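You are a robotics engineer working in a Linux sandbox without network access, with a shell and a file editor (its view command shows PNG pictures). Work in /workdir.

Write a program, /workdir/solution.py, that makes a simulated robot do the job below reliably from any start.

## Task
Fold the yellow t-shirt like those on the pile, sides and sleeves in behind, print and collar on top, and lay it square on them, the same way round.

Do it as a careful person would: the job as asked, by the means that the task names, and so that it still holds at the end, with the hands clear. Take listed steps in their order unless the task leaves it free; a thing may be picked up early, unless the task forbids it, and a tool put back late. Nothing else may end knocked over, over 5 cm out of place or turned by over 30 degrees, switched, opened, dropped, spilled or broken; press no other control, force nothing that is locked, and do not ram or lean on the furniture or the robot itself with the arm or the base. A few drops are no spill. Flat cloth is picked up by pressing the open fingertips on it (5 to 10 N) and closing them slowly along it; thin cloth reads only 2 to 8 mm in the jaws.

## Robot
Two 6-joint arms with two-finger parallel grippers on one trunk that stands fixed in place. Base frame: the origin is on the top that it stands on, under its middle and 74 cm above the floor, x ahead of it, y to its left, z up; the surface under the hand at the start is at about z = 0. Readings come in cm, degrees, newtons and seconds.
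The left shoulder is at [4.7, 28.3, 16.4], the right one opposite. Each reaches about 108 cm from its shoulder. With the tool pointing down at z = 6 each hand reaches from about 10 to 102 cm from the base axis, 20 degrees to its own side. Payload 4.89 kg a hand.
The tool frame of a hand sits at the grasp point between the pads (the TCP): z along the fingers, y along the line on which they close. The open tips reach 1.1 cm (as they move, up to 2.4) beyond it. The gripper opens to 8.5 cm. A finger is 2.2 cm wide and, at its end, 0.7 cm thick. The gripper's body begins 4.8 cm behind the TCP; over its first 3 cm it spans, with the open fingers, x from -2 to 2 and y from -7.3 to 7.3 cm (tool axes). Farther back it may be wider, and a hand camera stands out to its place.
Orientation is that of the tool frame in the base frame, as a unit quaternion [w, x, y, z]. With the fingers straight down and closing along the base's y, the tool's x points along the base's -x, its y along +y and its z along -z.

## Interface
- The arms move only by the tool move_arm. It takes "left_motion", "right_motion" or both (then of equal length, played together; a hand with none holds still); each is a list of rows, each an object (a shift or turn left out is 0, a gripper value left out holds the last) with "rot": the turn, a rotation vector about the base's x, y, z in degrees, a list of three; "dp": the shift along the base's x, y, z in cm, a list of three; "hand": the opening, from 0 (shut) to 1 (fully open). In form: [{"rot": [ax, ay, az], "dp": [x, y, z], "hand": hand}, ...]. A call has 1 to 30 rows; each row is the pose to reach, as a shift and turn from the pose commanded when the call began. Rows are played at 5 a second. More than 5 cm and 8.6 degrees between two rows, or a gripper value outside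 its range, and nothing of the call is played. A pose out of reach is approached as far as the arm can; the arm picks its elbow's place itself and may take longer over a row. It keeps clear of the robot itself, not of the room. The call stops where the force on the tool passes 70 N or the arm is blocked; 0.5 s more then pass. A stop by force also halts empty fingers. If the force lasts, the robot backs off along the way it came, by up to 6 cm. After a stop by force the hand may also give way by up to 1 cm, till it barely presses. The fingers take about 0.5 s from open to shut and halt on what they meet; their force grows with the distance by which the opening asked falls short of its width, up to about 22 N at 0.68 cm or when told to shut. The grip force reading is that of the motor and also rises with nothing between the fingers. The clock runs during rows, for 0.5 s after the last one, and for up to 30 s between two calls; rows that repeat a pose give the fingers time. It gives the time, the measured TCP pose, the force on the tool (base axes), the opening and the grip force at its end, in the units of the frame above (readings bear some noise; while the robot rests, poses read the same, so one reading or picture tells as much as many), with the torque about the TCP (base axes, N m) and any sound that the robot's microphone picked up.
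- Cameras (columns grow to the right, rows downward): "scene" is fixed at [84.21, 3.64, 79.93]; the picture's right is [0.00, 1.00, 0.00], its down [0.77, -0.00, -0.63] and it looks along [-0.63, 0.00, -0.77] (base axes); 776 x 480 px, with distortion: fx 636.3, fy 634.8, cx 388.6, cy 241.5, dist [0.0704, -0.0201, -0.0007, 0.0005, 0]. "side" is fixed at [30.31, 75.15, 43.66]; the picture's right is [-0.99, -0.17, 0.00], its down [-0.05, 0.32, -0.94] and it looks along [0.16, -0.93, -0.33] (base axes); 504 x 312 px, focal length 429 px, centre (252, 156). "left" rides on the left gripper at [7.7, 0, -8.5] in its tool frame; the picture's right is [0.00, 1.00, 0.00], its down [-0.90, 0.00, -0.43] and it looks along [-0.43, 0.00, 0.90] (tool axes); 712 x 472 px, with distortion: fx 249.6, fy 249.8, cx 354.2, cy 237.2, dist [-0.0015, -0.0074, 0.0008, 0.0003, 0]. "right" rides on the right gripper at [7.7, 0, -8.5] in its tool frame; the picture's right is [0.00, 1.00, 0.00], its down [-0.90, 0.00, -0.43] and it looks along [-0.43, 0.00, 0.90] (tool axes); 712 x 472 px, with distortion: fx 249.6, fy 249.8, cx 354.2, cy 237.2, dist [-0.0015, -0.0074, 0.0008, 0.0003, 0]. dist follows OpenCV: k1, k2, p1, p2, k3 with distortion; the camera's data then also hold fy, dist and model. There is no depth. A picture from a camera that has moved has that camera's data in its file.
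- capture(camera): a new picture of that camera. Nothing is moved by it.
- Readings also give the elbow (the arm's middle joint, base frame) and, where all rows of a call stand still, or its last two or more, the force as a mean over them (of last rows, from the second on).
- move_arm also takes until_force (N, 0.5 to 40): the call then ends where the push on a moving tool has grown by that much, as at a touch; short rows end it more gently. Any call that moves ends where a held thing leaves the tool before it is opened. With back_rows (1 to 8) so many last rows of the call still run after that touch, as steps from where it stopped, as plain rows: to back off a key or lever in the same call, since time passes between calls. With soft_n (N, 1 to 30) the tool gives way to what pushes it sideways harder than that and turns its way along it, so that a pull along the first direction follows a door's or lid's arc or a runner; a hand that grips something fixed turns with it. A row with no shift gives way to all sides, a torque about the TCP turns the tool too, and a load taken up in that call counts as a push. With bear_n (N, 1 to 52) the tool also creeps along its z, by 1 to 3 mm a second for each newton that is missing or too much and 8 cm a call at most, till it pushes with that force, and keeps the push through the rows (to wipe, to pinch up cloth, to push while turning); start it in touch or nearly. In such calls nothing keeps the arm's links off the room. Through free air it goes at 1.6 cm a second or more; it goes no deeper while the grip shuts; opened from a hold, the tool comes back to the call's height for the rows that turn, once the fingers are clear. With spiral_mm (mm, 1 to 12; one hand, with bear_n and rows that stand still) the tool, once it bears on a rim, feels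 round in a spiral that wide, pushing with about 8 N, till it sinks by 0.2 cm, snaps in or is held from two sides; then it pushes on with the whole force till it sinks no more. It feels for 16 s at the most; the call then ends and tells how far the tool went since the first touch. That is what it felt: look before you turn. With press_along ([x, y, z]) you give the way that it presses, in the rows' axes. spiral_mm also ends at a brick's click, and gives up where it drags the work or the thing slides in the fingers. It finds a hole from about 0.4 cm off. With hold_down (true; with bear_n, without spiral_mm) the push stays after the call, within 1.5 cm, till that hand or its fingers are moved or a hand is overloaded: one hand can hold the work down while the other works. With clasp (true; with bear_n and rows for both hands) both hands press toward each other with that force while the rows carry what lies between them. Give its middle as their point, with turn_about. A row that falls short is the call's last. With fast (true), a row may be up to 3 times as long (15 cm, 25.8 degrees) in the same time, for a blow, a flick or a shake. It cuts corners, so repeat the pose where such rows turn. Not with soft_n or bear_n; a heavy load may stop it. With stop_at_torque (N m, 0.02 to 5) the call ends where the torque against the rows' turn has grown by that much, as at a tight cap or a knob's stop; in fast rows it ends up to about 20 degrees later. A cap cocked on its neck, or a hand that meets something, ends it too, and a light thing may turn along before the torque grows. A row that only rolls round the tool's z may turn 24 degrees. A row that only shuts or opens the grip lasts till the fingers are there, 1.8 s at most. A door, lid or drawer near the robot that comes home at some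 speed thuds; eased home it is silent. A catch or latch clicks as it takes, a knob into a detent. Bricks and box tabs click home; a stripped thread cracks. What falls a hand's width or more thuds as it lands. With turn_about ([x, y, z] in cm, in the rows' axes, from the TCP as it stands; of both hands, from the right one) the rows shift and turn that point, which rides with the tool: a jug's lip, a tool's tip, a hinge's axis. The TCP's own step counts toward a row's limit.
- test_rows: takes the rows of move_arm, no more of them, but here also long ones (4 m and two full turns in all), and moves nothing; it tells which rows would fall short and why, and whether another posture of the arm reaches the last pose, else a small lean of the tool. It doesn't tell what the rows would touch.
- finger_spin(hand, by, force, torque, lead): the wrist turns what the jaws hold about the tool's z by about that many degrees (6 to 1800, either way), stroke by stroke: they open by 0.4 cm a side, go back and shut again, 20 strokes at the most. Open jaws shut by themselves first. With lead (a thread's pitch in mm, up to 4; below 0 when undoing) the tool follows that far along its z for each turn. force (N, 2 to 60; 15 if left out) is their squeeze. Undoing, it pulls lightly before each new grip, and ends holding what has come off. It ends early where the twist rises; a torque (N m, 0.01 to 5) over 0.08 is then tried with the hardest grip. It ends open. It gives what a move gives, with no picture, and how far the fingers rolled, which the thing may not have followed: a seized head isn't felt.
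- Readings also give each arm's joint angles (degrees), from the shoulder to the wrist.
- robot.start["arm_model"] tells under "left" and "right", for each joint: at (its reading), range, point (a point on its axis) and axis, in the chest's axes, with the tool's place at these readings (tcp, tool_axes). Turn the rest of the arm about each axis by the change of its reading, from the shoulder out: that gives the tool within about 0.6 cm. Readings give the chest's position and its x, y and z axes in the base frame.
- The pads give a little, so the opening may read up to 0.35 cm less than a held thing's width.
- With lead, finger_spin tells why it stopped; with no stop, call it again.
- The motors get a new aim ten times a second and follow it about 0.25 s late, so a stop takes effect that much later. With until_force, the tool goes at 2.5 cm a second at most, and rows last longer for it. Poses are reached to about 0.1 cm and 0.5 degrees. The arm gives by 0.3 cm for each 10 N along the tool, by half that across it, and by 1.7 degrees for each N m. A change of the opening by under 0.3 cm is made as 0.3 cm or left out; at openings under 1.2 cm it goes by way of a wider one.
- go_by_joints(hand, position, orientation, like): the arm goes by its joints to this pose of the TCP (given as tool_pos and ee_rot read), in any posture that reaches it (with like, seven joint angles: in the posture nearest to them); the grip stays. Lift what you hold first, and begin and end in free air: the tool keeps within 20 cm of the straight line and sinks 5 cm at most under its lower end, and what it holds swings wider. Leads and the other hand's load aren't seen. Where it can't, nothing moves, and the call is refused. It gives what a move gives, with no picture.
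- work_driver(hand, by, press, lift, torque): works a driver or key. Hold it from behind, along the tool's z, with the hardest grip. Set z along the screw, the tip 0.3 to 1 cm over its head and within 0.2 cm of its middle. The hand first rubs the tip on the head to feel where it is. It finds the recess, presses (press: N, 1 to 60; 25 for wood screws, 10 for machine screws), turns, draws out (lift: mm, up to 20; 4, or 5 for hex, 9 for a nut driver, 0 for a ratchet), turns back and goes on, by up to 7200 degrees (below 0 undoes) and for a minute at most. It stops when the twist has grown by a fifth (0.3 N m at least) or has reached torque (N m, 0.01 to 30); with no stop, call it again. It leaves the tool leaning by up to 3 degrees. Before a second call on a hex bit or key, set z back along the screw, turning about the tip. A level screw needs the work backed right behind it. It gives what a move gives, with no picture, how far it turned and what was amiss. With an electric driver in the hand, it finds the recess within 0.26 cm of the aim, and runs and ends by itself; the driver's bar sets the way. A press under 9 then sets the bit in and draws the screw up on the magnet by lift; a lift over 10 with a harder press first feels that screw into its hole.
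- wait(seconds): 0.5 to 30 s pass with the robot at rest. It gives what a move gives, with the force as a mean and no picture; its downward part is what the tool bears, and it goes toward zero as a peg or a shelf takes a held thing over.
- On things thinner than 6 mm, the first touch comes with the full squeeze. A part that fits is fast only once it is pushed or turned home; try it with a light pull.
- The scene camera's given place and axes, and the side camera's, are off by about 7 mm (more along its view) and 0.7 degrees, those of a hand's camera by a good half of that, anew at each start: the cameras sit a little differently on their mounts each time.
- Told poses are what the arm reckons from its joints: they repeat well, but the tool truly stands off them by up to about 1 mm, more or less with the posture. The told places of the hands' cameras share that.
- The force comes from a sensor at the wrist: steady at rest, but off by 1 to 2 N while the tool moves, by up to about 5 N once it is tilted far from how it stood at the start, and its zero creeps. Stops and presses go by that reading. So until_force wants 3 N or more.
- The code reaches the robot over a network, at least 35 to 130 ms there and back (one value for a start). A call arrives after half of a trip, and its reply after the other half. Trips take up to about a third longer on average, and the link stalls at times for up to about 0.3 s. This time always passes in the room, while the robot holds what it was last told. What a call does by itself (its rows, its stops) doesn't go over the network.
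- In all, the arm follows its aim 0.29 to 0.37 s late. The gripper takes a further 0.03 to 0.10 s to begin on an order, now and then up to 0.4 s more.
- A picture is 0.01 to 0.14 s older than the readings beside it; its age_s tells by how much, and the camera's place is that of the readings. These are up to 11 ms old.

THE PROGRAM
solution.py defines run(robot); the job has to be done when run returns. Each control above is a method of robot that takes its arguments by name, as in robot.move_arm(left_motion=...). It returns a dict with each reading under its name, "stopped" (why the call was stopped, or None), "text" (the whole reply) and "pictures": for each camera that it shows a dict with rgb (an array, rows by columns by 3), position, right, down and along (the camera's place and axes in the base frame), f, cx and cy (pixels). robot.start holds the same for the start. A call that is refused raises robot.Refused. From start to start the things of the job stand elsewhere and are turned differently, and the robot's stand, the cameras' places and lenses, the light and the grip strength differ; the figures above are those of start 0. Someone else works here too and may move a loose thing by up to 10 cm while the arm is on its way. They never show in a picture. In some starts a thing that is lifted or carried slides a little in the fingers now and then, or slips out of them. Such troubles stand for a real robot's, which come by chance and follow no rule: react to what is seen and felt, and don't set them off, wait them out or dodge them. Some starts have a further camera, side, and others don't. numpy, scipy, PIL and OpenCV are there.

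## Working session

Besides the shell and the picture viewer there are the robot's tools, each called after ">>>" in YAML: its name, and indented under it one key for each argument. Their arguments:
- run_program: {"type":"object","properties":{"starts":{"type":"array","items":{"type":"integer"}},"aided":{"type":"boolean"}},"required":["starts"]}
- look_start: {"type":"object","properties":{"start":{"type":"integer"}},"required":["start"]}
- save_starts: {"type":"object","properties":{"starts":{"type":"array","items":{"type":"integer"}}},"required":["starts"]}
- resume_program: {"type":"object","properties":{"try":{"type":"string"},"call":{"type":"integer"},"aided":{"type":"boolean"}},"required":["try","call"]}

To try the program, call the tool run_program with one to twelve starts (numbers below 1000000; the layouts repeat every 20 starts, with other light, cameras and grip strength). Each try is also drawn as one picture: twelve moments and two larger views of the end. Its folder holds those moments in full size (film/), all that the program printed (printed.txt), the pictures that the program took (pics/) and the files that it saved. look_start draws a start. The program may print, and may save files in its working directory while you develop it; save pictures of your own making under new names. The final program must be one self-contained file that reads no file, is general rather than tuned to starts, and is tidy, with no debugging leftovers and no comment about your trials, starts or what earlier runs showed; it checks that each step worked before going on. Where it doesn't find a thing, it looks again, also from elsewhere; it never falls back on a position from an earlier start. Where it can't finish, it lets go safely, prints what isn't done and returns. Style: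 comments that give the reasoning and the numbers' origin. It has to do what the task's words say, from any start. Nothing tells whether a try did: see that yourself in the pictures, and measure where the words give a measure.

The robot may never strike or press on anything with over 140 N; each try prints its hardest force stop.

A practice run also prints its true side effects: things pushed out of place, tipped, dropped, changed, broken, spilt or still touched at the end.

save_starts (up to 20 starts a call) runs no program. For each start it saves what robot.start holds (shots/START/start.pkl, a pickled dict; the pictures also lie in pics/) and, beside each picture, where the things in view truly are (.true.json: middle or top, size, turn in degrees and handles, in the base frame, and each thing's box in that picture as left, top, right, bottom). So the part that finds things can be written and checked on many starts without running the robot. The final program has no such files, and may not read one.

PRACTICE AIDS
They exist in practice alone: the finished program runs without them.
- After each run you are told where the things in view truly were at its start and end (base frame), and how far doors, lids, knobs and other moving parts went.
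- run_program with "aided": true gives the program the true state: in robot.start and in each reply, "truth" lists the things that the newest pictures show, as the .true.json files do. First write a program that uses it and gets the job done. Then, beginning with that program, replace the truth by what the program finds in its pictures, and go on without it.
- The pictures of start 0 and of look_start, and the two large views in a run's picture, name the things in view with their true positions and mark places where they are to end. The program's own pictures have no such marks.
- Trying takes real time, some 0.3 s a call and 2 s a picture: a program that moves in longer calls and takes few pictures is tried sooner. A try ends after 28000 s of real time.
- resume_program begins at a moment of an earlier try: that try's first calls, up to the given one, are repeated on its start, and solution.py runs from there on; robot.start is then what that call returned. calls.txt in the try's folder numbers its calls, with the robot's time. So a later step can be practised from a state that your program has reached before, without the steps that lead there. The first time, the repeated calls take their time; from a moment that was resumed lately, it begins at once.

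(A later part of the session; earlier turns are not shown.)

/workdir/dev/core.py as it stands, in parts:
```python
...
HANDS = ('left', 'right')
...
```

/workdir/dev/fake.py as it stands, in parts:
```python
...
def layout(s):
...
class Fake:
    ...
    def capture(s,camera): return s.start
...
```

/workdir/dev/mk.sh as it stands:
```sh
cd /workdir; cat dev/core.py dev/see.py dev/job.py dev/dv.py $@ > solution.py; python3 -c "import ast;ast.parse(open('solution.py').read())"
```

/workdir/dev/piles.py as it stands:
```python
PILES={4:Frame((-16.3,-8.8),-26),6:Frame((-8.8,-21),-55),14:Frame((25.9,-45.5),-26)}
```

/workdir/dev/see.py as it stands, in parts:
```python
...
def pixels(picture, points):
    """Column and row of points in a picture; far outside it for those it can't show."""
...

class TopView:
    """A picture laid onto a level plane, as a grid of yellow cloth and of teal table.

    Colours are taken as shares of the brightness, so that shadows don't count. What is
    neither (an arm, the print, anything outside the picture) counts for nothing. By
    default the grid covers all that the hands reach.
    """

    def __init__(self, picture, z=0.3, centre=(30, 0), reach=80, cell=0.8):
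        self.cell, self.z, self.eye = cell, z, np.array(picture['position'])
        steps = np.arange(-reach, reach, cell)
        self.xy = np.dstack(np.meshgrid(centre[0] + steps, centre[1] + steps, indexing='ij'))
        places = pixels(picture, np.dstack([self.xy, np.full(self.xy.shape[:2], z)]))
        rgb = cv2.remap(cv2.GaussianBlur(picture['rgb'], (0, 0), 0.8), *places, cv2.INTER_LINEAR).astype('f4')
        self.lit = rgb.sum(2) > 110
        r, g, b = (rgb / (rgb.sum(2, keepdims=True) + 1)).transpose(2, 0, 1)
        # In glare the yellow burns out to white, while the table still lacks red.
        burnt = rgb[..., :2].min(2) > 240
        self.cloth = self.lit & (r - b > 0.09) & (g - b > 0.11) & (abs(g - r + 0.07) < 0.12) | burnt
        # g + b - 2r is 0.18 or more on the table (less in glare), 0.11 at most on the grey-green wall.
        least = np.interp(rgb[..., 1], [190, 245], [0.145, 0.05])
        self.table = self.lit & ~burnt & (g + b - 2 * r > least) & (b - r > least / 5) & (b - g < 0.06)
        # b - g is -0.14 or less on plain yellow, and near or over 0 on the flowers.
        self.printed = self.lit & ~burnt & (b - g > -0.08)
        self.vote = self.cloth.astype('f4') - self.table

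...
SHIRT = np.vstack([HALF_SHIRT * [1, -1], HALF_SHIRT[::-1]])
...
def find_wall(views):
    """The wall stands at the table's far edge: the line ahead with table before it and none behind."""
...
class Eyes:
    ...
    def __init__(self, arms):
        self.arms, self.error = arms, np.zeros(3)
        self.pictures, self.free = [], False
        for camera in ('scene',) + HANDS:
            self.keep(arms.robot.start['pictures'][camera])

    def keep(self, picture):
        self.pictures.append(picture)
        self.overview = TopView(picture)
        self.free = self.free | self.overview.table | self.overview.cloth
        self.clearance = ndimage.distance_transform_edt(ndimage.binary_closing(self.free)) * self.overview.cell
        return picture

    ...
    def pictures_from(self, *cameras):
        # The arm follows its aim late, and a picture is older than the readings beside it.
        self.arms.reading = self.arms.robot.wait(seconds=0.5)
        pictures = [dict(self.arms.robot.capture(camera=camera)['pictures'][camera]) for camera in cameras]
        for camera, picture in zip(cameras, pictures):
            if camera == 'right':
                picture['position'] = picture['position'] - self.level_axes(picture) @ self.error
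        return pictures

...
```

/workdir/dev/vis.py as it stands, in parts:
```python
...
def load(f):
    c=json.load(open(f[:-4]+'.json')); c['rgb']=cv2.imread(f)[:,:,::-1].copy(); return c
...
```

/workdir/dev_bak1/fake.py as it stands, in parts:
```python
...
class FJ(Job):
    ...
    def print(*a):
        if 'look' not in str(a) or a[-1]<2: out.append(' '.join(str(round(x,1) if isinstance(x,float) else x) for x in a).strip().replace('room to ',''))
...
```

```bash
cd /workdir; ls shots; ls shots/0; cat dev/col.py; grep -E "SEE|unclear" runs/030_start44/log.txt | head -60; ls runs/030_start44/pics/*right.png
```

```text
0
1
10
100
11
12
120
13
14
140
15
16
160
17
18
180
19
2
20
200
220
3
4
40
5
6
60
7
8
80
9
pics
start.pkl
import sys,glob; sys.path.insert(0,'dev')
from vis import *
import pickle
for i in list(range(20))+list(range(20,240,20)):
    t=json.load(open(f'shots/{i}/pics/000_scene.true.json'))['things'][0]
    out=[]
    for cam in ('left','right'):
        c=load(f'shots/{i}/pics/000_{cam}.png'); im=cv2.GaussianBlur(c['rgb'],(0,0),1.5).astype(float)
        a=(im[...,0]-im[...,2])/(im.sum(2)+1); g=(im[...,1]-im[...,2])/(im.sum(2)+1)
        m=cv2.erode(((a>0.13)&(g>0.11)).astype('u1'),np.ones((9,9)))>0; m[260:]=0
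        tb=cv2.erode((a<-0.05).astype('u1'),np.ones((9,9)))>0
        out.append(f"{cam[0]} shirt {np.median(im[m],0).round() if m.any() else None} a {np.median(a[m]) if m.any() else 0:.2f} g {np.median(g[m]) if m.any() else 0:.2f} table {np.median(im[tb],0).round()} a {np.median(a[tb]):.2f} g {np.median(g[tb]):.2f}")
    print(i,*out)
   SEE shirt [24.6   7.17] -53.53
   SEE shirt [25.15  7.15] -53.43
   unclear box [-17.09  -8.88] 18.05 16.73 0.94 0.65 True
   unclear box [-17.07  -9.08] 18.03 16.72 0.95 0.69 True
   unclear box [-16.85  -8.65] 18.08 16.55 0.95 0.73 True
   unclear box [-16.4   -8.99] 18.03 16.41 0.95 0.65 True
   SEE pile [-16.85  -8.65] -26.3 18.08 16.55 0.27 0.95 0.73
   SEE shirt [24.83  7.1 ] -53.64
   SEE shirt [38.79  5.91] -13.67
   SEE shirt [38.69  6.27] -13.85
   SEE shirt [39.05 11.96] -37.94
   unclear box [38.02 12.26] 38.03 17.46 0.98 0.56 False
   unclear box [38.13 12.28] 38.15 17.57 0.98 0.54 False
   unclear box [38.02 12.21] 38.02 17.53 0.99 0.71 False
   unclear box [38.07 12.29] 38.03 17.42 0.99 0.57 False
   SEE strip [38.02 12.21] -37.8 38.02 17.53 0.6 0.99 0.71
   unclear box [36.19 14.92] 38.26 17.32 0.98 0.63 False
   unclear box [36.25 15.03] 38.31 17.33 0.98 0.54 False
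   unclear box [36.27 14.89] 38.17 17.37 0.99 0.65 False
   unclear box [36.2  14.95] 38.23 17.27 0.99 0.6 False
   SEE strip [36.27 14.89] 25.4 38.17 17.37 0.51 0.99 0.65
   unclear box [44.16 18.54] 19.3 17.5 0.97 0.49 False
   unclear box [44.06 18.7 ] 19.11 17.53 0.97 0.48 False
   unclear box [44.2 18.4] 18.99 17.95 0.97 0.67 False
   unclear box [44.19 18.55] 19.32 17.56 0.97 0.5 False
   SEE folded_shirt [44.2 18.4] 24.99 18.99 17.95 0.66 0.97 0.67
   unclear box [39.04 17.69] 19.37 17.06 0.96 0.61 False
   unclear box [39.03 17.72] 19.68 17.4 0.96 0.48 False
   unclear box [39.17 17.69] 19.74 16.92 0.97 0.68 False
   unclear box [39.06 17.72] 19.36 17.06 0.96 0.62 False
   SEE folded_shirt [39.17 17.69] 217.02 19.74 16.92 0.7 0.97 0.68
   unclear box [-16.44  -8.97] 18.02 16.41 0.95 0.66 True
   unclear box [-17.02  -9.08] 18.02 16.73 0.95 0.67 True
   unclear box [-16.81  -8.68] 18.09 16.53 0.95 0.74 True
   unclear box [-16.42  -9.  ] 17.98 16.41 0.96 0.64 True
   SEE pile [-16.81  -8.68] -26.11 18.09 16.53 0.27 0.95 0.74
   unclear box [40.  18.4] 17.84 16.52 0.99 0.51 True
   unclear box [40.   18.29] 17.79 16.41 0.99 0.38 True
   unclear box [39.95 18.5 ] 17.76 17.0 0.98 0.61 True
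   unclear box [39.99 18.43] 17.89 16.54 0.98 0.53 True
   SEE turned_shirt [39.95 18.5 ] 36.17 17.76 17.0 0.7 0.98 0.61
   unclear box [-16.36  -9.2 ] 17.75 16.2 0.96 0.64 True
   unclear box [-16.63  -9.12] 18.52 16.89 0.94 0.61 True
   unclear box [-16.59  -9.01] 19.03 16.24 0.95 0.73 True
   unclear box [-16.38  -9.17] 17.69 16.29 0.96 0.64 True
   SEE shirt_on_the_pile [-16.59  -9.01] -25.77 19.03 16.24 0.4 0.95 0.73
runs/030_start44/pics/000_right.png
runs/030_start44/pics/005_right.png
runs/030_start44/pics/009_right.png
runs/030_start44/pics/013_right.png
runs/030_start44/pics/016_right.png
runs/030_start44/pics/020_right.png
runs/030_start44/pics/026_right.png
runs/030_start44/pics/032_right.png
runs/030_start44/pics/037_right.png
runs/030_start44/pics/046_right.png
runs/030_start44/pics/052_right.png
runs/030_start44/pics/062_right.png
runs/030_start44/pics/067_right.png
runs/030_start44/pics/076_right.png
runs/030_start44/pics/081_right.png
runs/030_start44/pics/090_right.png
runs/030_start44/pics/093_right.png
runs/030_start44/pics/097_right.png
runs/030_start44/pics/100_right.png
runs/030_start44/pics/105_right.png
runs/030_start44/pics/115_right.png
runs/030_start44/pics/118_right.png
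runs/030_start44/pics/121_right.png
runs/030_start44/pics/124_right.png
runs/030_start44/pics/130_right.png
runs/030_start44/pics/139_right.png
runs/030_start44/pics/142_right.png
runs/030_start44/pics/145_right.png
runs/030_start44/pics/148_right.png
runs/030_start44/pics/153_right.png
runs/030_start44/pics/162_right.png
runs/030_start44/pics/166_right.png
runs/030_start44/pics/169_right.png
runs/030_start44/pics/172_right.png
runs/030_start44/pics/177_right.png
runs/030_start44/pics/183_right.png
runs/030_start44/pics/185_right.png
runs/030_start44/pics/187_right.png
runs/030_start44/pics/193_right.png
runs/030_start44/pics/196_right.png
runs/030_start44/pics/199_right.png
runs/030_start44/pics/204_right.png
runs/030_start44/pics/208_right.png
runs/030_start44/pics/212_right.png
runs/030_start44/pics/215_right.png
runs/030_start44/pics/218_right.png
runs/030_start44/pics/223_right.png
runs/030_start44/pics/233_right.png
runs/030_start44/pics/238_right.png
runs/030_start44/pics/241_right.png
runs/030_start44/pics/245_right.png
runs/030_start44/pics/249_right.png
```

```bash
cd /workdir; cat > dev/k1.py <<'E'
import sys
for f in ('core','see','job'): exec(open(f'dev/{f}.py').read())
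sys.path.insert(0,'dev'); from vis import load
ims=[]
for f in sys.argv[1:]:
    p=load(f); rgb=cv2.GaussianBlur(p['rgb'],(0,0),0.8).astype('f4')
    r,g,b=(rgb/(rgb.sum(2,keepdims=True)+1)).transpose(2,0,1)
    t=g+b-2*r
    ims.append(np.hstack([p['rgb'][...,::-1],cv2.applyColorMap(np.uint8(np.clip(t/0.4,0,1)*255),cv2.COLORMAP_JET),cv2.applyColorMap(np.uint8(np.clip((b-r+0.05)/0.3,0,1)*255),cv2.COLORMAP_JET)]))
cv2.imwrite('pics/m.png',cv2.resize(np.vstack(ims),None,fx=0.7,fy=0.7,interpolation=cv2.INTER_AREA))
E
python3 dev/k1.py runs/030_start44/pics/000_right.png runs/030_start44/pics/090_right.png runs/030_start44/pics/212_right.png
```

```text
(no output)
```

View /workdir/pics/m.png

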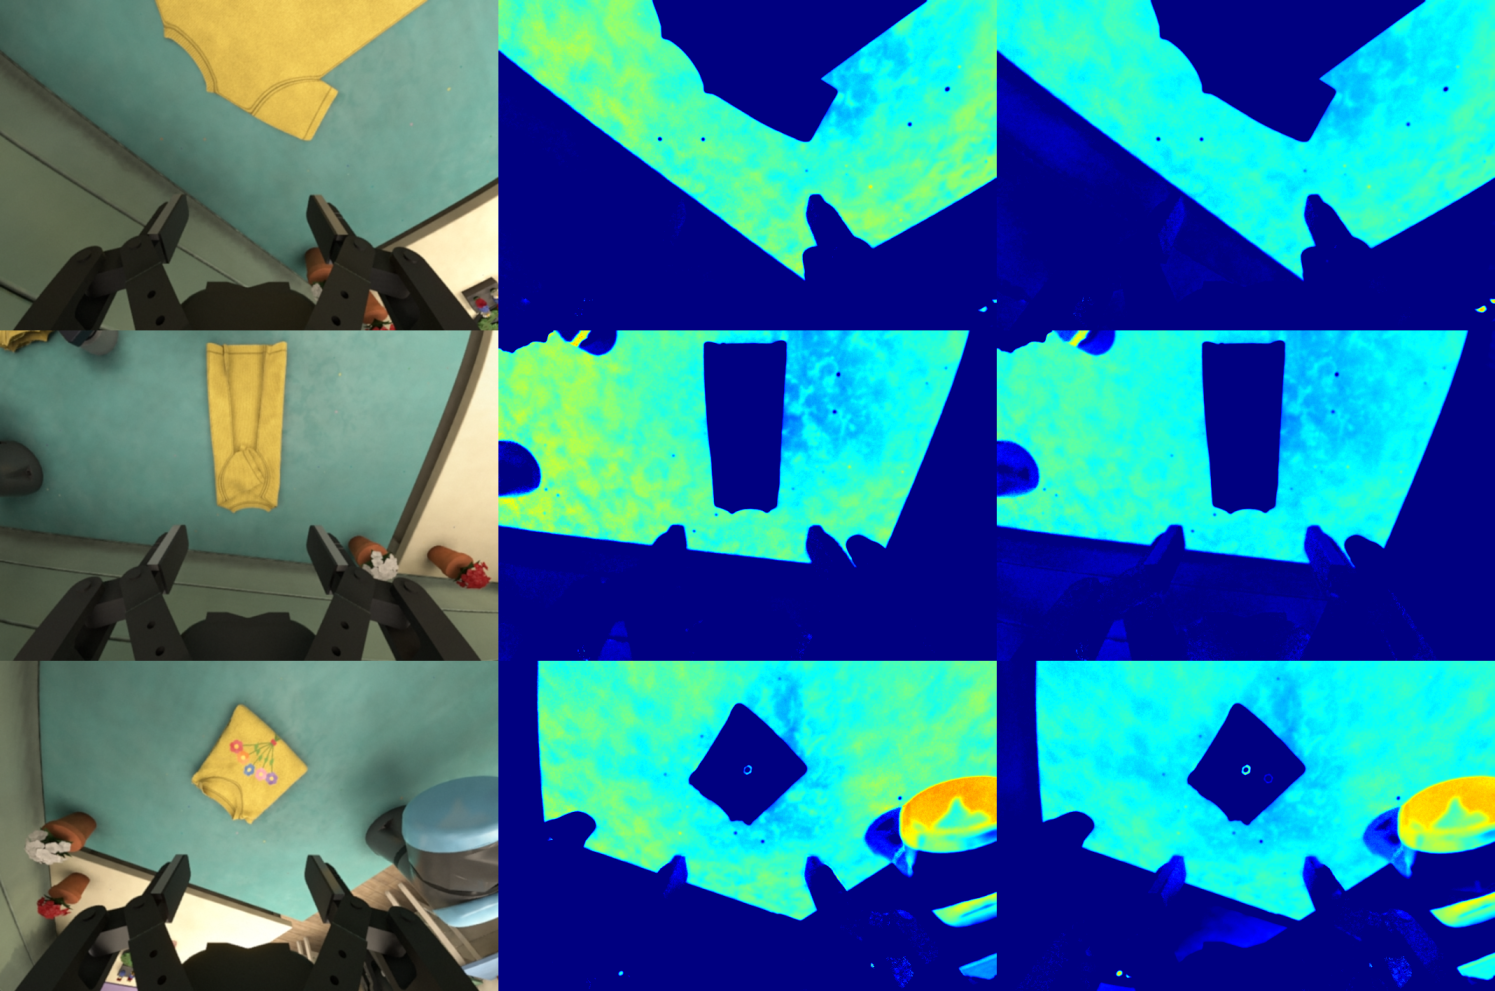

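>>> save_starts:
  starts: [300,301,302,303,304,305,306,307,308,309,310,311,312,313,314,315,316,317,318,319]

```text
shots/300: start.pkl, pics/000_scene.true.json, pics/000_right.true.json, pics/000_left.true.json, pics/000_side.true.json
shots/301: start.pkl, pics/000_scene.true.json, pics/000_right.true.json, pics/000_left.true.json, pics/000_side.true.json
shots/302: start.pkl, pics/000_scene.true.json, pics/000_right.true.json, pics/000_left.true.json, pics/000_side.true.json
shots/303: start.pkl, pics/000_scene.true.json, pics/000_right.true.json, pics/000_left.true.json, pics/000_side.true.json
shots/304: start.pkl, pics/000_scene.true.json, pics/000_right.true.json, pics/000_left.true.json, pics/000_side.true.json
shots/305: start.pkl, pics/000_scene.true.json, pics/000_right.true.json, pics/000_left.true.json, pics/000_side.true.json
shots/306: start.pkl, pics/000_scene.true.json, pics/000_right.true.json, pics/000_left.true.json, pics/000_side.true.json
shots/307: start.pkl, pics/000_scene.true.json, pics/000_right.true.json, pics/000_left.true.json, pics/000_side.true.json
shots/308: start.pkl, pics/000_scene.true.json, pics/000_right.true.json, pics/000_left.true.json, pics/000_side.true.json
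shots/309: start.pkl, pics/000_scene.true.json, pics/000_right.true.json, pics/000_left.true.json, pics/000_side.true.json
shots/310: start.pkl, pics/000_scene.true.json, pics/000_right.true.json, pics/000_left.true.json, pics/000_side.true.json
shots/311: start.pkl, pics/000_scene.true.json, pics/000_right.true.json, pics/000_left.true.json, pics/000_side.true.json
shots/312: start.pkl, pics/000_scene.true.json, pics/000_right.true.json, pics/000_left.true.json, pics/000_side.true.json
shots/313: start.pkl, pics/000_scene.true.json, pics/000_right.true.json, pics/000_left.true.json, pics/000_side.true.json
shots/314: start.pkl, pics/000_scene.true.json, pics/000_right.true.json, pics/000_left.true.json, pics/000_side.true.json
shots/315: start.pkl, pics/000_scene.true.json, pics/000_right.true.json, pics/000_left.true.json, pics/000_side.true.json
shots/316: start.pkl, pics/000_scene.true.json, pics/000_right.true.json, pics/000_left.true.json, pics/000_side.true.json
shots/317: start.pkl, pics/000_scene.true.json, pics/000_right.true.json, pics/000_left.true.json, pics/000_side.true.json
shots/318: start.pkl, pics/000_scene.true.json, pics/000_right.true.json, pics/000_left.true.json, pics/000_side.true.json
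shots/319: start.pkl, pics/000_scene.true.json, pics/000_right.true.json, pics/000_left.true.json, pics/000_side.true.json
```

>>> save_starts:
  starts: [320,321,322,323,324,325,326,327,328,329,330,331,332,333,334,335,336,337,338,339]

```text
shots/320: start.pkl, pics/000_scene.true.json, pics/000_right.true.json, pics/000_left.true.json, pics/000_side.true.json
shots/321: start.pkl, pics/000_scene.true.json, pics/000_right.true.json, pics/000_left.true.json, pics/000_side.true.json
shots/322: start.pkl, pics/000_scene.true.json, pics/000_right.true.json, pics/000_left.true.json, pics/000_side.true.json
shots/323: start.pkl, pics/000_scene.true.json, pics/000_right.true.json, pics/000_left.true.json, pics/000_side.true.json
shots/324: start.pkl, pics/000_scene.true.json, pics/000_right.true.json, pics/000_left.true.json, pics/000_side.true.json
shots/325: start.pkl, pics/000_scene.true.json, pics/000_right.true.json, pics/000_left.true.json, pics/000_side.true.json
shots/326: start.pkl, pics/000_scene.true.json, pics/000_right.true.json, pics/000_left.true.json, pics/000_side.true.json
shots/327: start.pkl, pics/000_scene.true.json, pics/000_right.true.json, pics/000_left.true.json, pics/000_side.true.json
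shots/328: start.pkl, pics/000_scene.true.json, pics/000_right.true.json, pics/000_left.true.json, pics/000_side.true.json
shots/329: start.pkl, pics/000_scene.true.json, pics/000_right.true.json, pics/000_left.true.json, pics/000_side.true.json
shots/330: start.pkl, pics/000_scene.true.json, pics/000_right.true.json, pics/000_left.true.json, pics/000_side.true.json
shots/331: start.pkl, pics/000_scene.true.json, pics/000_right.true.json, pics/000_left.true.json, pics/000_side.true.json
shots/332: start.pkl, pics/000_scene.true.json, pics/000_right.true.json, pics/000_left.true.json, pics/000_side.true.json
shots/333: start.pkl, pics/000_scene.true.json, pics/000_right.true.json, pics/000_left.true.json, pics/000_side.true.json
shots/334: start.pkl, pics/000_scene.true.json, pics/000_right.true.json, pics/000_left.true.json, pics/000_side.true.json
shots/335: start.pkl, pics/000_scene.true.json, pics/000_right.true.json, pics/000_left.true.json, pics/000_side.true.json
shots/336: start.pkl, pics/000_scene.true.json, pics/000_right.true.json, pics/000_left.true.json, pics/000_side.true.json
shots/337: start.pkl, pics/000_scene.true.json, pics/000_right.true.json, pics/000_left.true.json, pics/000_side.true.json
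shots/338: start.pkl, pics/000_scene.true.json, pics/000_right.true.json, pics/000_left.true.json, pics/000_side.true.json
shots/339: start.pkl, pics/000_scene.true.json, pics/000_right.true.json, pics/000_left.true.json, pics/000_side.true.json
```

>>> save_starts:
  starts: [340,341,342,343,344,345,346,347,348,349,350,351,352,353,354,355,356,357,358,44]

```text
shots/340: start.pkl, pics/000_scene.true.json, pics/000_right.true.json, pics/000_left.true.json, pics/000_side.true.json
shots/341: start.pkl, pics/000_scene.true.json, pics/000_right.true.json, pics/000_left.true.json, pics/000_side.true.json
shots/342: start.pkl, pics/000_scene.true.json, pics/000_right.true.json, pics/000_left.true.json, pics/000_side.true.json
shots/343: start.pkl, pics/000_scene.true.json, pics/000_right.true.json, pics/000_left.true.json, pics/000_side.true.json
shots/344: start.pkl, pics/000_scene.true.json, pics/000_right.true.json, pics/000_left.true.json, pics/000_side.true.json
shots/345: start.pkl, pics/000_scene.true.json, pics/000_right.true.json, pics/000_left.true.json, pics/000_side.true.json
shots/346: start.pkl, pics/000_scene.true.json, pics/000_right.true.json, pics/000_left.true.json, pics/000_side.true.json
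shots/347: start.pkl, pics/000_scene.true.json, pics/000_right.true.json, pics/000_left.true.json, pics/000_side.true.json
shots/348: start.pkl, pics/000_scene.true.json, pics/000_right.true.json, pics/000_left.true.json, pics/000_side.true.json
shots/349: start.pkl, pics/000_scene.true.json, pics/000_right.true.json, pics/000_left.true.json, pics/000_side.true.json
shots/350: start.pkl, pics/000_scene.true.json, pics/000_right.true.json, pics/000_left.true.json, pics/000_side.true.json
shots/351: start.pkl, pics/000_scene.true.json, pics/000_right.true.json, pics/000_left.true.json, pics/000_side.true.json
shots/352: start.pkl, pics/000_scene.true.json, pics/000_right.true.json, pics/000_left.true.json, pics/000_side.true.json
shots/353: start.pkl, pics/000_scene.true.json, pics/000_right.true.json, pics/000_left.true.json, pics/000_side.true.json
shots/354: start.pkl, pics/000_scene.true.json, pics/000_right.true.json, pics/000_left.true.json, pics/000_side.true.json
shots/355: start.pkl, pics/000_scene.true.json, pics/000_right.true.json, pics/000_left.true.json, pics/000_side.true.json
shots/356: start.pkl, pics/000_scene.true.json, pics/000_right.true.json, pics/000_left.true.json, pics/000_side.true.json
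shots/357: start.pkl, pics/000_scene.true.json, pics/000_right.true.json, pics/000_left.true.json, pics/000_side.true.json
shots/358: start.pkl, pics/000_scene.true.json, pics/000_right.true.json, pics/000_left.true.json, pics/000_side.true.json
shots/44: start.pkl, pics/000_scene.true.json, pics/000_right.true.json, pics/000_left.true.json, pics/000_side.true.json
```

```bash
cd /workdir; ls shots | wc -l; cat dev/fake.py; python3 -c "
import json;print(json.dumps(json.load(open('shots/300/pics/000_scene.true.json')))[:2500])"
```

```text
91
import sys,pickle,json,glob,time,traceback,os
for f in ('core','see','job'): exec(open(f'dev/{f}.py').read())
np.set_printoptions(precision=1,suppress=True,linewidth=200,legacy='1.25')
exec(open('dev/piles.py').read())
def layout(s):
    th={}
    for f in glob.glob(f'shots/{s}/pics/*.true.json'):
        for o in json.load(open(f))['things']: th[(o['name'],round(o['centre'][2]))]=o
    sh=[o for k,o in th.items() if k[0]=='yellow t-shirt'][0]
    c=np.array(sh['own_corners'])[:,:2]; hem=(c[0]+c[1])/2
    ps=sorted([o for k,o in th.items() if k[0].startswith('folded')],key=lambda o:o['centre'][2])
    pot=[o['centre'] for k,o in th.items() if 'pot' in k[0]]
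    return Frame(hem,heading(np.array(sh['neck'][:2])-hem)).moved(20), (Frame(ps[-1]['centre'],ps[-1]['yaw']+90) if ps else PILES[s]), pot
class Fake:
    Refused=KeyError
    def __init__(s,n): s.start=pickle.load(open(f'shots/{n}/start.pkl','rb')); s.r=dict(s.start,stopped=None); s.rows=0; s.potgap=99
    def move_arm(s,**k):
        s.r=dict(s.r)
        for h in HANDS:
            m=k.get(h+'_motion')
            if m:
                assert len(m)<=30
                dp=np.array([[0,0,0]]+[r['dp'] for r in m]); R=Rotation.from_rotvec([[0,0,0]]+[r['rot'] for r in m],degrees=True)
                assert np.linalg.norm(np.diff(dp,axis=0),axis=1).max()<5 and np.degrees((R[1:]*R[:-1].inv()).magnitude()).max()<8.6
                w,x,y,z=s.r[h+'_ee_rot']; q=(R[-1]*Rotation.from_quat([x,y,z,w])).as_quat()
                s.r[h+'_ee_rot']=list(q[[3,0,1,2]]); s.r[h+'_tool_pos']=list(s.r[h+'_tool_pos']+dp[-1]); s.r[h+'_grip_width']=max(0.7,m[-1]['hand']*JAWS); n=len(m)
                s.r[h+'_ft_force']=[0,0,k.get('bear_n',0)]
        s.rows+=n+3; return s.r
    def wait(s,seconds): return s.r
    def capture(s,camera): return s.start
    def test_rows(s,**k): return {'text':''}
def box(f,l,w,top):
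    b=Box.__new__(Box); b.frame,b.length,b.width,b.top=f,l,w,top; b.stray=0; b.fill=1; return b
class FE(Eyes):
    def keep(s,p): return p
    def find_shirt(s): return s.F
    def calibrate(s,f): s.see_shirt(f,turn=-90); s.see_shirt(f,turn=90); return f
    def find_pile(s,shirt): return s.see_box(s.P,PILE)
    def moved_away(s,c): return False
    def see_shirt(s,f,fold=None,turn=0): s.look_down(f.origin,f.yaw+turn,46.); return Shirt(f,fold)
    def see_box(s,f,form,other=None):
        s.look_down(f.origin,wrap(2*f.yaw)/2,max(36,form.longest+4)); return box(f,*{STRIP:(38,17.5),BUNDLE:(19.8,17.8),TURNED:(18,17.5)}.get(form,(18.05,16.4)),form.top)
def mk(n,noise=0):
    r=Fake(n); j=Job(r); e=j.eyes; e.F,e.P,j.pot=layout(n); j.r=r
    g=np.random.default_rng(noise)
    if noise: e.P=e.P.moved(*g.normal(0,[.4,.4,1])); e.F=e.F.moved(*g.normal(0,[.4,.4,1]))
    sys.path.insert(0,'dev')
    d=sorted(glob.glob(f'runs/019_start{n}')+glob.glob(f'runs/02[23]_start{n}'))[-1]
    for f in sorted(glob.glob(d+'/pics/*_right.png'))[:7]:
        p=json.load(open(f[:-3]+'json')); p['rgb']=cv2.imread(f)[...,::-1].copy(); e.keep(p)
    e.__class__=FE; j.arms.wall=find_wall([TopView(r.start['pictures'][h],0.) for h in HANDS]); return j
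if __name__=='__main__':
  for n in map(int,sys.argv[1:]):
    out=[]; t=time.time(); j=mk(n,int(os.environ.get('NOISE',0)))
    def spy(o,name,f):
        g=getattr(o,name)
        def h(*a,**k): r=g(*a,**k); x=f(a,r); x and out.append(x); return r
        setattr(o,name,h)
    spy(j,'place_for',lambda a,r:f'slide{len(a[1])} '+(f'{r[0].origin} {wrap(r[0].yaw):.0f}' if r else 'none'))
    spy(j,'grip',lambda a,r:'turning it over' not in j.to_do and f'grip {r.turn} {tuple(r.left)} {tuple(r.right)}')
    spy(j.arms,'allowed',lambda a,r:f'{j.arms.room(a[0]):.1f}')
    def pot(a,r):
        for h,p in a[0].items():
            for c in j.pot[:1]: j.r.potgap=min(j.r.potgap,gap(np.hstack(j.arms.arm[h].posture(p)[:2]),np.array([[[c[0],c[1],z,5.5] for z in (4,9)]])))
    spy(j.arms,'motions',pot)
    try: j.do()
    except Trouble as e: out.append('TROUBLE '+str(e))
    print(n,j.eyes.F.origin,round(j.eyes.F.yaw),'|',' | '.join(out),'| pot',round(j.r.potgap),'rows',j.r.rows,'cpu',round(time.time()-t),flush=True)
{"time_s": 0.0, "things": [{"name": "yellow t-shirt", "centre": [39.6, 5.7, 0.2], "corners": [[44.5, 30.4, 0.3], [16.3, 16.0, 0.3], [22.8, -13.4, 0.2], [54.4, -14.6, 0.3]], "top_z": 0.8, "own_corners": [[22.8, -13.4, 0.2], [16.3, 16.0, 0.3], [44.5, 30.4, 0.3], [54.4, -14.6, 0.3]], "lies_open": 1.0, "neck": [57.2, 9.6, 0.2], "box": [207, 254, 540, 457]}, {"name": "folded yellow t-shirt", "centre": [42.8, -33.2, 3.0], "size": [18.0, 19.9, 2.0], "yaw": -118.0, "tilt": 0, "foot_top_z": [2.0, 4.1], "box": [-11, 346, 149, 485]}, {"name": "folded yellow t-shirt", "centre": [42.5, -34.0, 1.0], "size": [18.0, 19.9, 2.0], "yaw": -121.0, "tilt": 0, "foot_top_z": [-0.2, 2.2], "box": [-11, 391, 146, 488]}, {"name": "silk primula pot", "centre": [74.0, 52.8, 6.5], "size": [8.4, 8.0, 13.1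], "yaw": -90.0, "tilt": 0, "foot_top_z": [0.0, 13.1]}]}
```

```bash
cd /workdir; cat > dev/k2.py <<'E'
import sys; sys.argv=sys.argv[:1]
exec(open('dev/fake.py').read().split("if __name__")[0])
np.set_printoptions(precision=3,suppress=True,linewidth=200,legacy='1.25')
walls={}
rows=[]
for n in sorted(int(x) for x in os.listdir('shots')):
    st=pickle.load(open(f'shots/{n}/start.pkl','rb'))
    if n<20: walls[n]=find_wall([TopView(st['pictures'][h],0.) for h in HANDS])
    F,P,_=layout(n%20); w=walls[n%20]
    for cam in ('scene','left','right'):
        p=st['pictures'][cam]; v=TopView(p,0.)
        places=pixels(p,np.dstack([v.xy,0*v.xy[...,0]]))
        rgb=cv2.remap(cv2.GaussianBlur(p['rgb'],(0,0),0.8),*places,cv2.INTER_LINEAR).astype('f4')
        r,g,b=(rgb/(rgb.sum(2,keepdims=True)+1)).transpose(2,0,1); t=g+b-2*r
        ring=ndimage.binary_dilation(v.cloth,iterations=8)&~ndimage.binary_dilation(v.cloth,iterations=3)&v.lit&(t>0.05)&(b-g<0.06)
        wall=v.lit&(v.xy@w[0]>w[1]+3)&(rgb.sum(2)>170)
        if ring.sum()<30: continue
        rows.append((n,cam,*np.percentile(t[ring],[5,50,95]),*(np.percentile(t[wall],[50,90]) if wall.sum()>50 else (np.nan,np.nan)),np.median((r-b)[v.cloth]),np.median((g-b)[v.cloth]),np.median((g-r)[v.cloth]),np.median((b-g)[ring]),np.median((b-r)[ring]),np.median(rgb[ring][:,1])))
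pickle.dump(rows,open('/tmp/k2.pkl','wb'))
import matplotlib; matplotlib.use('Agg'); import matplotlib.pyplot as plt
f,a=plt.subplots(1,4,figsize=(20,5))
for cam,c in (('scene','k'),('left','b'),('right','r')):
    x=np.array([r[2:] for r in rows if r[1]==cam])
    a[0].plot(x[:,1],x[:,0],c+'.',x[:,1],x[:,3],c+'+',x[:,1],x[:,4],c+'x'); a[1].plot(x[:,5],x[:,6],c+'.'); a[2].plot(x[:,1],x[:,7],c+'.'); a[3].plot(x[:,1],x[:,8],c+'.',x[:,1],x[:,9],c+'+')
for k,t in zip(a,('table median t vs 5% (.), wall 50(+), 90(x)','cloth r-b vs g-b','t vs cloth g-r','t vs table b-g(.), b-r(+)')): k.set_title(t); k.grid()
plt.tight_layout(); plt.savefig('pics/m.png',dpi=80)
E
python3 dev/k2.py
```

```text
Traceback (most recent call last):
  File "/workdir/dev/k2.py", line 20, in <module>
    import matplotlib; matplotlib.use('Agg'); import matplotlib.pyplot as plt
    ^^^^^^^^^^^^^^^^^
ModuleNotFoundError: No module named 'matplotlib'
```

```bash
cd /workdir; cat > dev/k3.py <<'E'
import pickle,numpy as np
np.set_printoptions(precision=3,suppress=True,linewidth=200)
rows=pickle.load(open('/tmp/k2.pkl','rb'))
print('cols: t5 t50 t95 wall50 wall90 cloth(r-b) (g-b) (g-r) table(b-g) (b-r) g')
for cam in ('scene','left','right'):
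    x=np.array([r[2:] for r in rows if r[1]==cam]); n=np.array([r[0] for r in rows if r[1]==cam])
    print(cam,len(x))
    for q in (0,5,50,95,100): print(q,np.nanpercentile(x,q,axis=0))
    o=np.argsort(x[:,1])
    for k in list(o[:4])+list(o[-3:]): print('   ',n[k],x[k])
    ok=~np.isnan(x[:,3]); 
    if ok.sum()>3:
        print('t50-wall50',np.percentile((x[:,1]-x[:,3])[ok],[0,5,50,95,100]),'t50-wall90',np.percentile((x[:,1]-x[:,4])[ok],[0,5,50,95,100]))
    print('t50-t5',np.percentile((x[:,1]-x[:,0]),[0,5,50,95,100]))
E
python3 dev/k3.py
```

```text
cols: t5 t50 t95 wall50 wall90 cloth(r-b) (g-b) (g-r) table(b-g) (b-r) g
scene 91
0 [ 0.057  0.165  0.189 -0.099 -0.069  0.003  0.003 -0.107 -0.042  0.065 90.   ]
5 [ 0.064  0.185  0.218 -0.064 -0.032  0.208  0.173 -0.076 -0.035  0.081 95.   ]
50 [  0.183   0.23    0.259   0.027   0.044   0.248   0.192  -0.055  -0.016   0.107 119.   ]
95 [  0.244   0.288   0.319   0.098   0.271   0.275   0.207  -0.032   0.011   0.146 157.   ]
100 [  0.271   0.317   0.342   0.219   0.276   0.299   0.22    0.      0.02    0.168 188.   ]
    352 [  0.141   0.165   0.189  -0.079  -0.069   0.299   0.192  -0.107  -0.035   0.065 100.   ]
    40 [  0.141   0.182   0.23    0.01    0.022   0.25    0.188  -0.062  -0.02    0.081 156.   ]
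    327 [  0.148   0.182   0.215     nan     nan   0.291   0.213  -0.078  -0.042   0.07  111.   ]
    0 [  0.157   0.184   0.212     nan     nan   0.282   0.2    -0.082  -0.025   0.08  126.   ]
    9 [  0.271   0.297   0.32    0.087   0.106   0.207   0.174  -0.033   0.008   0.153 118.   ]
    14 [  0.11    0.31    0.335     nan     nan   0.204   0.182  -0.022   0.014   0.162 121.   ]
    312 [  0.063   0.317   0.342   0.099   0.108   0.209   0.175  -0.034   0.019   0.168 100.   ]
t50-wall50 [-0.006  0.173  0.211  0.279  0.298] t50-wall90 [-0.045 -0.014  0.198  0.246  0.277]
t50-t5 [0.014 0.019 0.031 0.202 0.254]
left 91
0 [ 0.064  0.108  0.138 -0.119 -0.101  0.056  0.042 -0.125 -0.056  0.025 81.   ]
5 [ 0.073  0.191  0.217 -0.023 -0.007  0.207  0.167 -0.079 -0.04   0.075 92.   ]
50 [  0.196   0.241   0.268   0.032   0.048   0.247   0.193  -0.055  -0.016   0.112 118.   ]
95 [  0.24    0.287   0.31    0.083   0.107   0.287   0.211  -0.024   0.005   0.146 167.   ]
100 [  0.286   0.321   0.344   0.121   0.147   0.332   0.215  -0.011   0.029   0.175 174.   ]
    302 [  0.07    0.108   0.138  -0.119  -0.101   0.332   0.207  -0.125  -0.056   0.025 109.   ]
    333 [  0.13    0.169   0.197  -0.03   -0.016   0.233   0.206  -0.026  -0.03    0.069 167.   ]
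    44 [  0.127   0.177   0.206  -0.023  -0.007   0.087   0.066  -0.019  -0.039   0.068 136.   ]
    324 [  0.148   0.181   0.208  -0.025   0.      0.256   0.158  -0.074  -0.041   0.07  135.   ]
    318 [  0.258   0.301   0.323   0.094   0.115   0.225   0.191  -0.033   0.004   0.153 102.   ]
    140 [  0.14    0.303   0.328   0.114   0.125   0.21    0.187  -0.023   0.006   0.155 131.   ]
    300 [  0.286   0.321   0.344   0.121   0.147   0.204   0.175  -0.029   0.029   0.175 107.   ]
t50-wall50 [0.176 0.187 0.207 0.224 0.232] t50-wall90 [0.144 0.171 0.192 0.21  0.22 ]
t50-t5 [0.02  0.025 0.037 0.179 0.213]
right 91
0 [ 0.085  0.145  0.174 -0.076 -0.061  0.049  0.049 -0.109 -0.048  0.048 89.   ]
5 [  0.146   0.179   0.201  -0.016  -0.002   0.2     0.16   -0.08   -0.036   0.075 100.5  ]
50 [  0.212   0.241   0.261   0.037   0.047   0.249   0.194  -0.054  -0.016   0.112 124.   ]
95 [  0.257   0.281   0.302   0.084   0.095   0.282   0.211  -0.021   0.008   0.143 165.5  ]
100 [  0.269   0.298   0.32    0.093   0.108   0.317   0.215   0.001   0.031   0.164 190.   ]
    316 [  0.121   0.145   0.174  -0.076  -0.061   0.317   0.208  -0.109  -0.048   0.048 101.   ]
    304 [  0.136   0.167   0.186  -0.031  -0.016   0.298   0.214  -0.084  -0.046   0.06  127.   ]
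    306 [  0.155   0.174   0.196  -0.033  -0.012   0.29    0.2    -0.09   -0.03    0.072 107.   ]
    44 [  0.132   0.176   0.203  -0.016   0.      0.222   0.133  -0.06   -0.04    0.068 148.   ]
    300 [ 0.268  0.297  0.32   0.087  0.098  0.224  0.173 -0.051  0.031  0.164 93.   ]
    322 [ 0.264  0.298  0.317  0.093  0.108  0.226  0.196 -0.03   0.     0.148 97.   ]
    9 [  0.269   0.298   0.318   0.09    0.105   0.213   0.176  -0.036   0.015   0.157 133.   ]
t50-wall50 [0.168 0.177 0.207 0.221 0.227] t50-wall90 [0.154 0.166 0.193 0.208 0.219]
t50-t5 [0.013 0.016 0.027 0.045 0.175]
```

```bash
cd /workdir; cp -r dev dev_bak2; python3 - <<'E'
import re
s=open('dev/see.py').read()
s=s.replace('''class TopView:
''','''def colour_gains(picture):
    """Takes out a camera's colour cast. Of the large things in a picture, the table has the least red."""
    rgb = cv2.blur(picture['rgb'], (9, 9))[::4, ::4].reshape(-1, 3).astype('f4')
    shares = rgb / (rgb.sum(1, keepdims=True) + 1)
    shares = shares[(rgb.sum(1) > 170) & (shares[:, 2] - shares[:, 1] < 0.06)]      # no shadows, no blue
    table = np.median(shares[shares[:, 0] < np.percentile(shares[:, 0], 3) + 0.03], axis=0)
    return np.clip([0.25, 0.383, 0.367] / table, 0.75, 1.3)      # its shares, as a mean over many cameras


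class TopView:
''')
s=s.replace('''        r, g, b = (rgb / (rgb.sum(2, keepdims=True) + 1)).transpose(2, 0, 1)
''','''        balanced = rgb * picture['gains']
        r, g, b = (balanced / (balanced.sum(2, keepdims=True) + 1)).transpose(2, 0, 1)
''')
s=s.replace('''        self.pictures, self.free = [], False
        for camera in ('scene',) + HANDS:
            self.keep(arms.robot.start['pictures'][camera])
''','''        self.pictures, self.free, self.gains = [], False, {}
        for camera in ('scene',) + HANDS:
            picture = arms.robot.start['pictures'][camera]
            self.gains[camera] = colour_gains(picture)
            self.keep(dict(picture, gains=self.gains[camera]))
''')
s=s.replace('''        pictures = [dict(self.arms.robot.capture(camera=camera)['pictures'][camera]) for camera in cameras]
''','''        pictures = [dict(self.arms.robot.capture(camera=camera)['pictures'][camera], gains=self.gains[camera])
                    for camera in cameras]
''')
open('dev/see.py','w').write(s)
s=open('dev/k2.py').read()
s=s.replace("walls[n]=find_wall([TopView(st['pictures'][h],0.) for h in HANDS])","walls[n]=find_wall([TopView(dict(st['pictures'][h],gains=colour_gains(st['pictures'][h])),0.) for h in HANDS])")
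s=s.replace("p=st['pictures'][cam];","p=st['pictures'][cam]; p['gains']=colour_gains(p);")
s=s.replace("r,g,b=(rgb/(rgb.sum(2,keepdims=True)+1)).transpose(2,0,1); t=g+b-2*r","bal=rgb*p['gains']; r,g,b=(bal/(bal.sum(2,keepdims=True)+1)).transpose(2,0,1); t=g+b-2*r; v.cloth&=np.linalg.norm(v.xy-F.origin,axis=-1)<22")
s=s.split("import matplotlib")[0]
open('dev/k2.py','w').write(s)
E
python3 dev/k2.py; python3 dev/k3.py
```

```text
cols: t5 t50 t95 wall50 wall90 cloth(r-b) (g-b) (g-r) table(b-g) (b-r) g
scene 91
0 [ 0.053  0.229  0.252 -0.037 -0.026  0.198  0.176 -0.069 -0.019  0.105 94.   ]
5 [  0.126   0.235   0.257  -0.027  -0.002   0.215   0.183  -0.061  -0.018   0.11  101.5  ]
50 [  0.218   0.246   0.268   0.038   0.052   0.242   0.198  -0.043  -0.016   0.115 125.   ]
95 [  0.231   0.256   0.281   0.072   0.264   0.255   0.205  -0.027  -0.014   0.12  163.5  ]
100 [  0.235   0.261   0.288   0.261   0.299   0.264   0.207   0.008  -0.013   0.122 199.   ]
    12 [  0.171   0.229   0.257     nan     nan   0.235   0.199  -0.036  -0.017   0.105 139.   ]
    40 [  0.178   0.231   0.252   0.072   0.084   0.222   0.197  -0.025  -0.019   0.106 158.   ]
    302 [  0.053   0.232   0.258   0.078   0.087   0.198   0.204   0.008  -0.015   0.108 199.   ]
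    348 [  0.153   0.234   0.261     nan     nan   0.246   0.196  -0.05   -0.018   0.108 151.   ]
    304 [  0.214   0.258   0.28    0.052   0.064   0.232   0.189  -0.043  -0.016   0.121 109.   ]
    344 [  0.231   0.261   0.288     nan     nan   0.235   0.201  -0.034  -0.018   0.121 132.   ]
    324 [  0.196   0.261   0.288   0.037   0.059   0.232   0.201  -0.031  -0.018   0.122 138.   ]
t50-wall50 [-0.01   0.16   0.211  0.27   0.286] t50-wall90 [-0.048 -0.016  0.195  0.25   0.268]
t50-t5 [0.015 0.018 0.027 0.118 0.179]
left 91
0 [ 0.192  0.241  0.257  0.02   0.045  0.134  0.142 -0.065 -0.02   0.114 82.   ]
5 [ 0.203  0.247  0.266  0.036  0.048  0.219  0.187 -0.056 -0.017  0.116 96.   ]
50 [  0.219   0.258   0.28    0.05    0.066   0.246   0.196  -0.049  -0.014   0.122 121.   ]
95 [  0.242   0.266   0.289   0.069   0.089   0.256   0.204  -0.026  -0.013   0.125 171.25 ]
100 [  0.251   0.273   0.296   0.083   0.114   0.262   0.206   0.02   -0.012   0.128 180.   ]
    11 [  0.203   0.241   0.257   0.062   0.094   0.134   0.142   0.008  -0.015   0.114 172.   ]
    13 [  0.216   0.241   0.257   0.055   0.067   0.222   0.187  -0.035  -0.013   0.114 152.   ]
    333 [  0.208   0.245   0.267   0.058   0.071   0.186   0.205   0.02   -0.013   0.116 172.5  ]
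    351 [  0.209   0.245   0.264   0.02    0.058   0.262   0.197  -0.065  -0.016   0.115 107.   ]
    357 [  0.23    0.268   0.286   0.067   0.083   0.229   0.195  -0.034  -0.014   0.127 137.   ]
    344 [  0.251   0.269   0.29    0.059   0.071   0.235   0.194  -0.041  -0.017   0.125 120.   ]
    324 [  0.25    0.273   0.296   0.074   0.097   0.227   0.201  -0.026  -0.02    0.126 136.5  ]
t50-wall50 [0.167 0.187 0.209 0.222 0.225] t50-wall90 [0.137 0.173 0.193 0.21  0.213]
t50-t5 [0.013 0.02  0.037 0.054 0.06 ]
right 91
0 [ 0.184  0.218  0.237  0.017  0.032  0.12   0.126 -0.069 -0.018  0.103 87.   ]
5 [  0.199   0.226   0.243   0.024   0.036   0.205   0.181  -0.062  -0.017   0.106 103.5  ]
50 [  0.212   0.239   0.259   0.038   0.05    0.249   0.195  -0.054  -0.015   0.112 130.   ]
95 [  0.226   0.245   0.269   0.059   0.074   0.262   0.202  -0.022  -0.013   0.115 171.   ]
100 [  0.229   0.251   0.28    0.066   0.08    0.264   0.207   0.017  -0.012   0.119 198.   ]
    16 [  0.197   0.218   0.237   0.05    0.065   0.223   0.179  -0.043  -0.014   0.103 168.   ]
    354 [  0.209   0.222   0.237   0.055   0.069   0.232   0.192  -0.039  -0.012   0.105 165.   ]
    11 [  0.201   0.223   0.242   0.052   0.064   0.12    0.126   0.005  -0.018   0.103 198.   ]
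    14 [  0.212   0.226   0.241   0.056   0.068   0.234   0.193  -0.042  -0.013   0.106 165.   ]
    318 [  0.229   0.247   0.26    0.041   0.055   0.233   0.183  -0.05   -0.015   0.116 149.   ]
    344 [  0.208   0.25    0.28    0.066   0.077   0.239   0.202  -0.037  -0.015   0.117 130.   ]
    19 [  0.229   0.251   0.269   0.029   0.042   0.211   0.189  -0.023  -0.014   0.119 156.   ]
t50-wall50 [0.168 0.172 0.201 0.216 0.222] t50-wall90 [0.153 0.158 0.188 0.204 0.212]
t50-t5 [0.013 0.016 0.025 0.037 0.045]
```

```bash
cd /workdir; cat > dev/k4.py <<'E'
import sys; sys.argv=sys.argv[:1]
exec(open('dev/fake.py').read().split("if __name__")[0])
np.set_printoptions(precision=3,suppress=True,linewidth=200,legacy='1.25')
out=[]
for n in sorted(int(x) for x in os.listdir('shots')):
    st=pickle.load(open(f'shots/{n}/start.pkl','rb')); F,P,_=layout(n%20)
    for cam in ('scene','left','right'):
        p=st['pictures'][cam]; res=[]; vs=[]
        for gains in (np.ones(3),colour_gains(p)):
            v=TopView(dict(p,gains=gains),0.3); vs.append(v)
        shape=np.zeros(v.cloth.shape,'u1'); cv2.fillPoly(shape,[np.int32((F(*SHIRT.T)-v.xy[0,0])[:,::-1]/v.cell+0.5)],1)
        inner=ndimage.binary_erosion(shape,iterations=3); outer=~ndimage.binary_dilation(shape,iterations=5)&(np.linalg.norm(v.xy-P.origin,axis=-1)>22)
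        either=(vs[0].cloth|vs[1].cloth)&inner
        out.append((n,cam,either.sum()*.64,*[(either&~v.cloth).sum()*.64 for v in vs],*[(outer&v.cloth).sum()*.64 for v in vs],gains))
print('missed cloth raw/balanced')
for k in (3,4):
    for r in sorted(out,key=lambda r:-r[k])[:6]: print(r[:2],np.round(r[2:7]),r[7])
    print()
print('false cloth')
for k in (5,6):
    for r in sorted(out,key=lambda r:-r[k])[:6]: print(r[:2],np.round(r[2:7]),r[7])
    print()
g=np.array([r[7] for r in out]); print(g.min(0),g.max(0))
E
python3 dev/k4.py
```

```text
missed cloth raw/balanced
(14, 'scene') [850.   4.   0.   0.   0.] [1.09  1.016 0.939]
(351, 'scene') [989.   3.   0.  15.  13.] [1.051 1.004 0.974]
(3, 'scene') [450.   2.   0.   0.   0.] [1.07  1.005 0.962]
(313, 'scene') [748.   2.   0.  29.  25.] [1.025 1.006 0.988]
(322, 'scene') [819.   2.   0.   0.   1.] [1.005 1.012 0.993]
(13, 'scene') [ 698.    1.    0. 1130. 1141.] [0.988 1.015 0.999]

(304, 'scene') [1003.    0.    4.    1.    0.] [0.941 1.    1.055]
(345, 'scene') [998.   0.   3.   6.   2.] [0.975 0.997 1.031]
(330, 'scene') [1015.    0.    3.    4.    2.] [0.981 0.997 1.026]
(100, 'scene') [1026.    0.    1.   38.   51.] [0.969 0.991 1.045]
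(308, 'right') [510.   0.   1.   0.   0.] [0.952 0.995 1.052]
(317, 'scene') [997.   0.   1.   1.   0.] [0.928 1.016 1.048]

false cloth
(302, 'scene') [1020.    0.    0. 2113. 2113.] [0.943 1.018 1.031]
(324, 'scene') [ 980.    0.    1. 1256. 1253.] [0.907 1.01  1.071]
(13, 'scene') [ 698.    1.    0. 1130. 1141.] [0.988 1.015 0.999]
(333, 'scene') [664.   1.   0. 890. 890.] [0.959 1.015 1.021]
(324, 'right') [372.   0.   0. 812. 818.] [0.933 1.003 1.057]
(328, 'scene') [889.   0.   0. 810. 810.] [0.962 1.02  1.016]

(302, 'scene') [1020.    0.    0. 2113. 2113.] [0.943 1.018 1.031]
(324, 'scene') [ 980.    0.    1. 1256. 1253.] [0.907 1.01  1.071]
(13, 'scene') [ 698.    1.    0. 1130. 1141.] [0.988 1.015 0.999]
(333, 'scene') [664.   1.   0. 890. 890.] [0.959 1.015 1.021]
(324, 'right') [372.   0.   0. 812. 818.] [0.933 1.003 1.057]
(328, 'scene') [889.   0.   0. 810. 810.] [0.962 1.02  1.016]

[0.833 0.973 0.92 ] [1.107 1.066 1.146]
```

```bash
cd /workdir; cat > dev/k5.py <<'E'
import sys; args=sys.argv[1:]; sys.argv=sys.argv[:1]
exec(open('dev/fake.py').read().split("if __name__")[0])
ims=[]
for a in args:
    n,cam=a.split(':'); p=pickle.load(open(f'shots/{n}/start.pkl','rb'))['pictures'][cam]; p['gains']=colour_gains(p); v=TopView(p,0.3,cell=0.5)
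    m=np.dstack([v.table*160,v.cloth*255+v.table*160,v.cloth*255]).astype('u1'); m[v.lit&~v.table&~v.cloth]=70
    ims.append(np.hstack([cv2.resize(p['rgb'][...,::-1],(480,320),interpolation=cv2.INTER_AREA),m]))
while len(ims)%2: ims.append(0*ims[0])
cv2.imwrite('pics/m.png',np.vstack([np.hstack(ims[i:i+2]) for i in range(0,len(ims),2)]))
E
python3 dev/k5.py 302:scene 302:left 324:right 324:scene 44:right 11:right 316:right 333:scene
```

```text
(no output)
```

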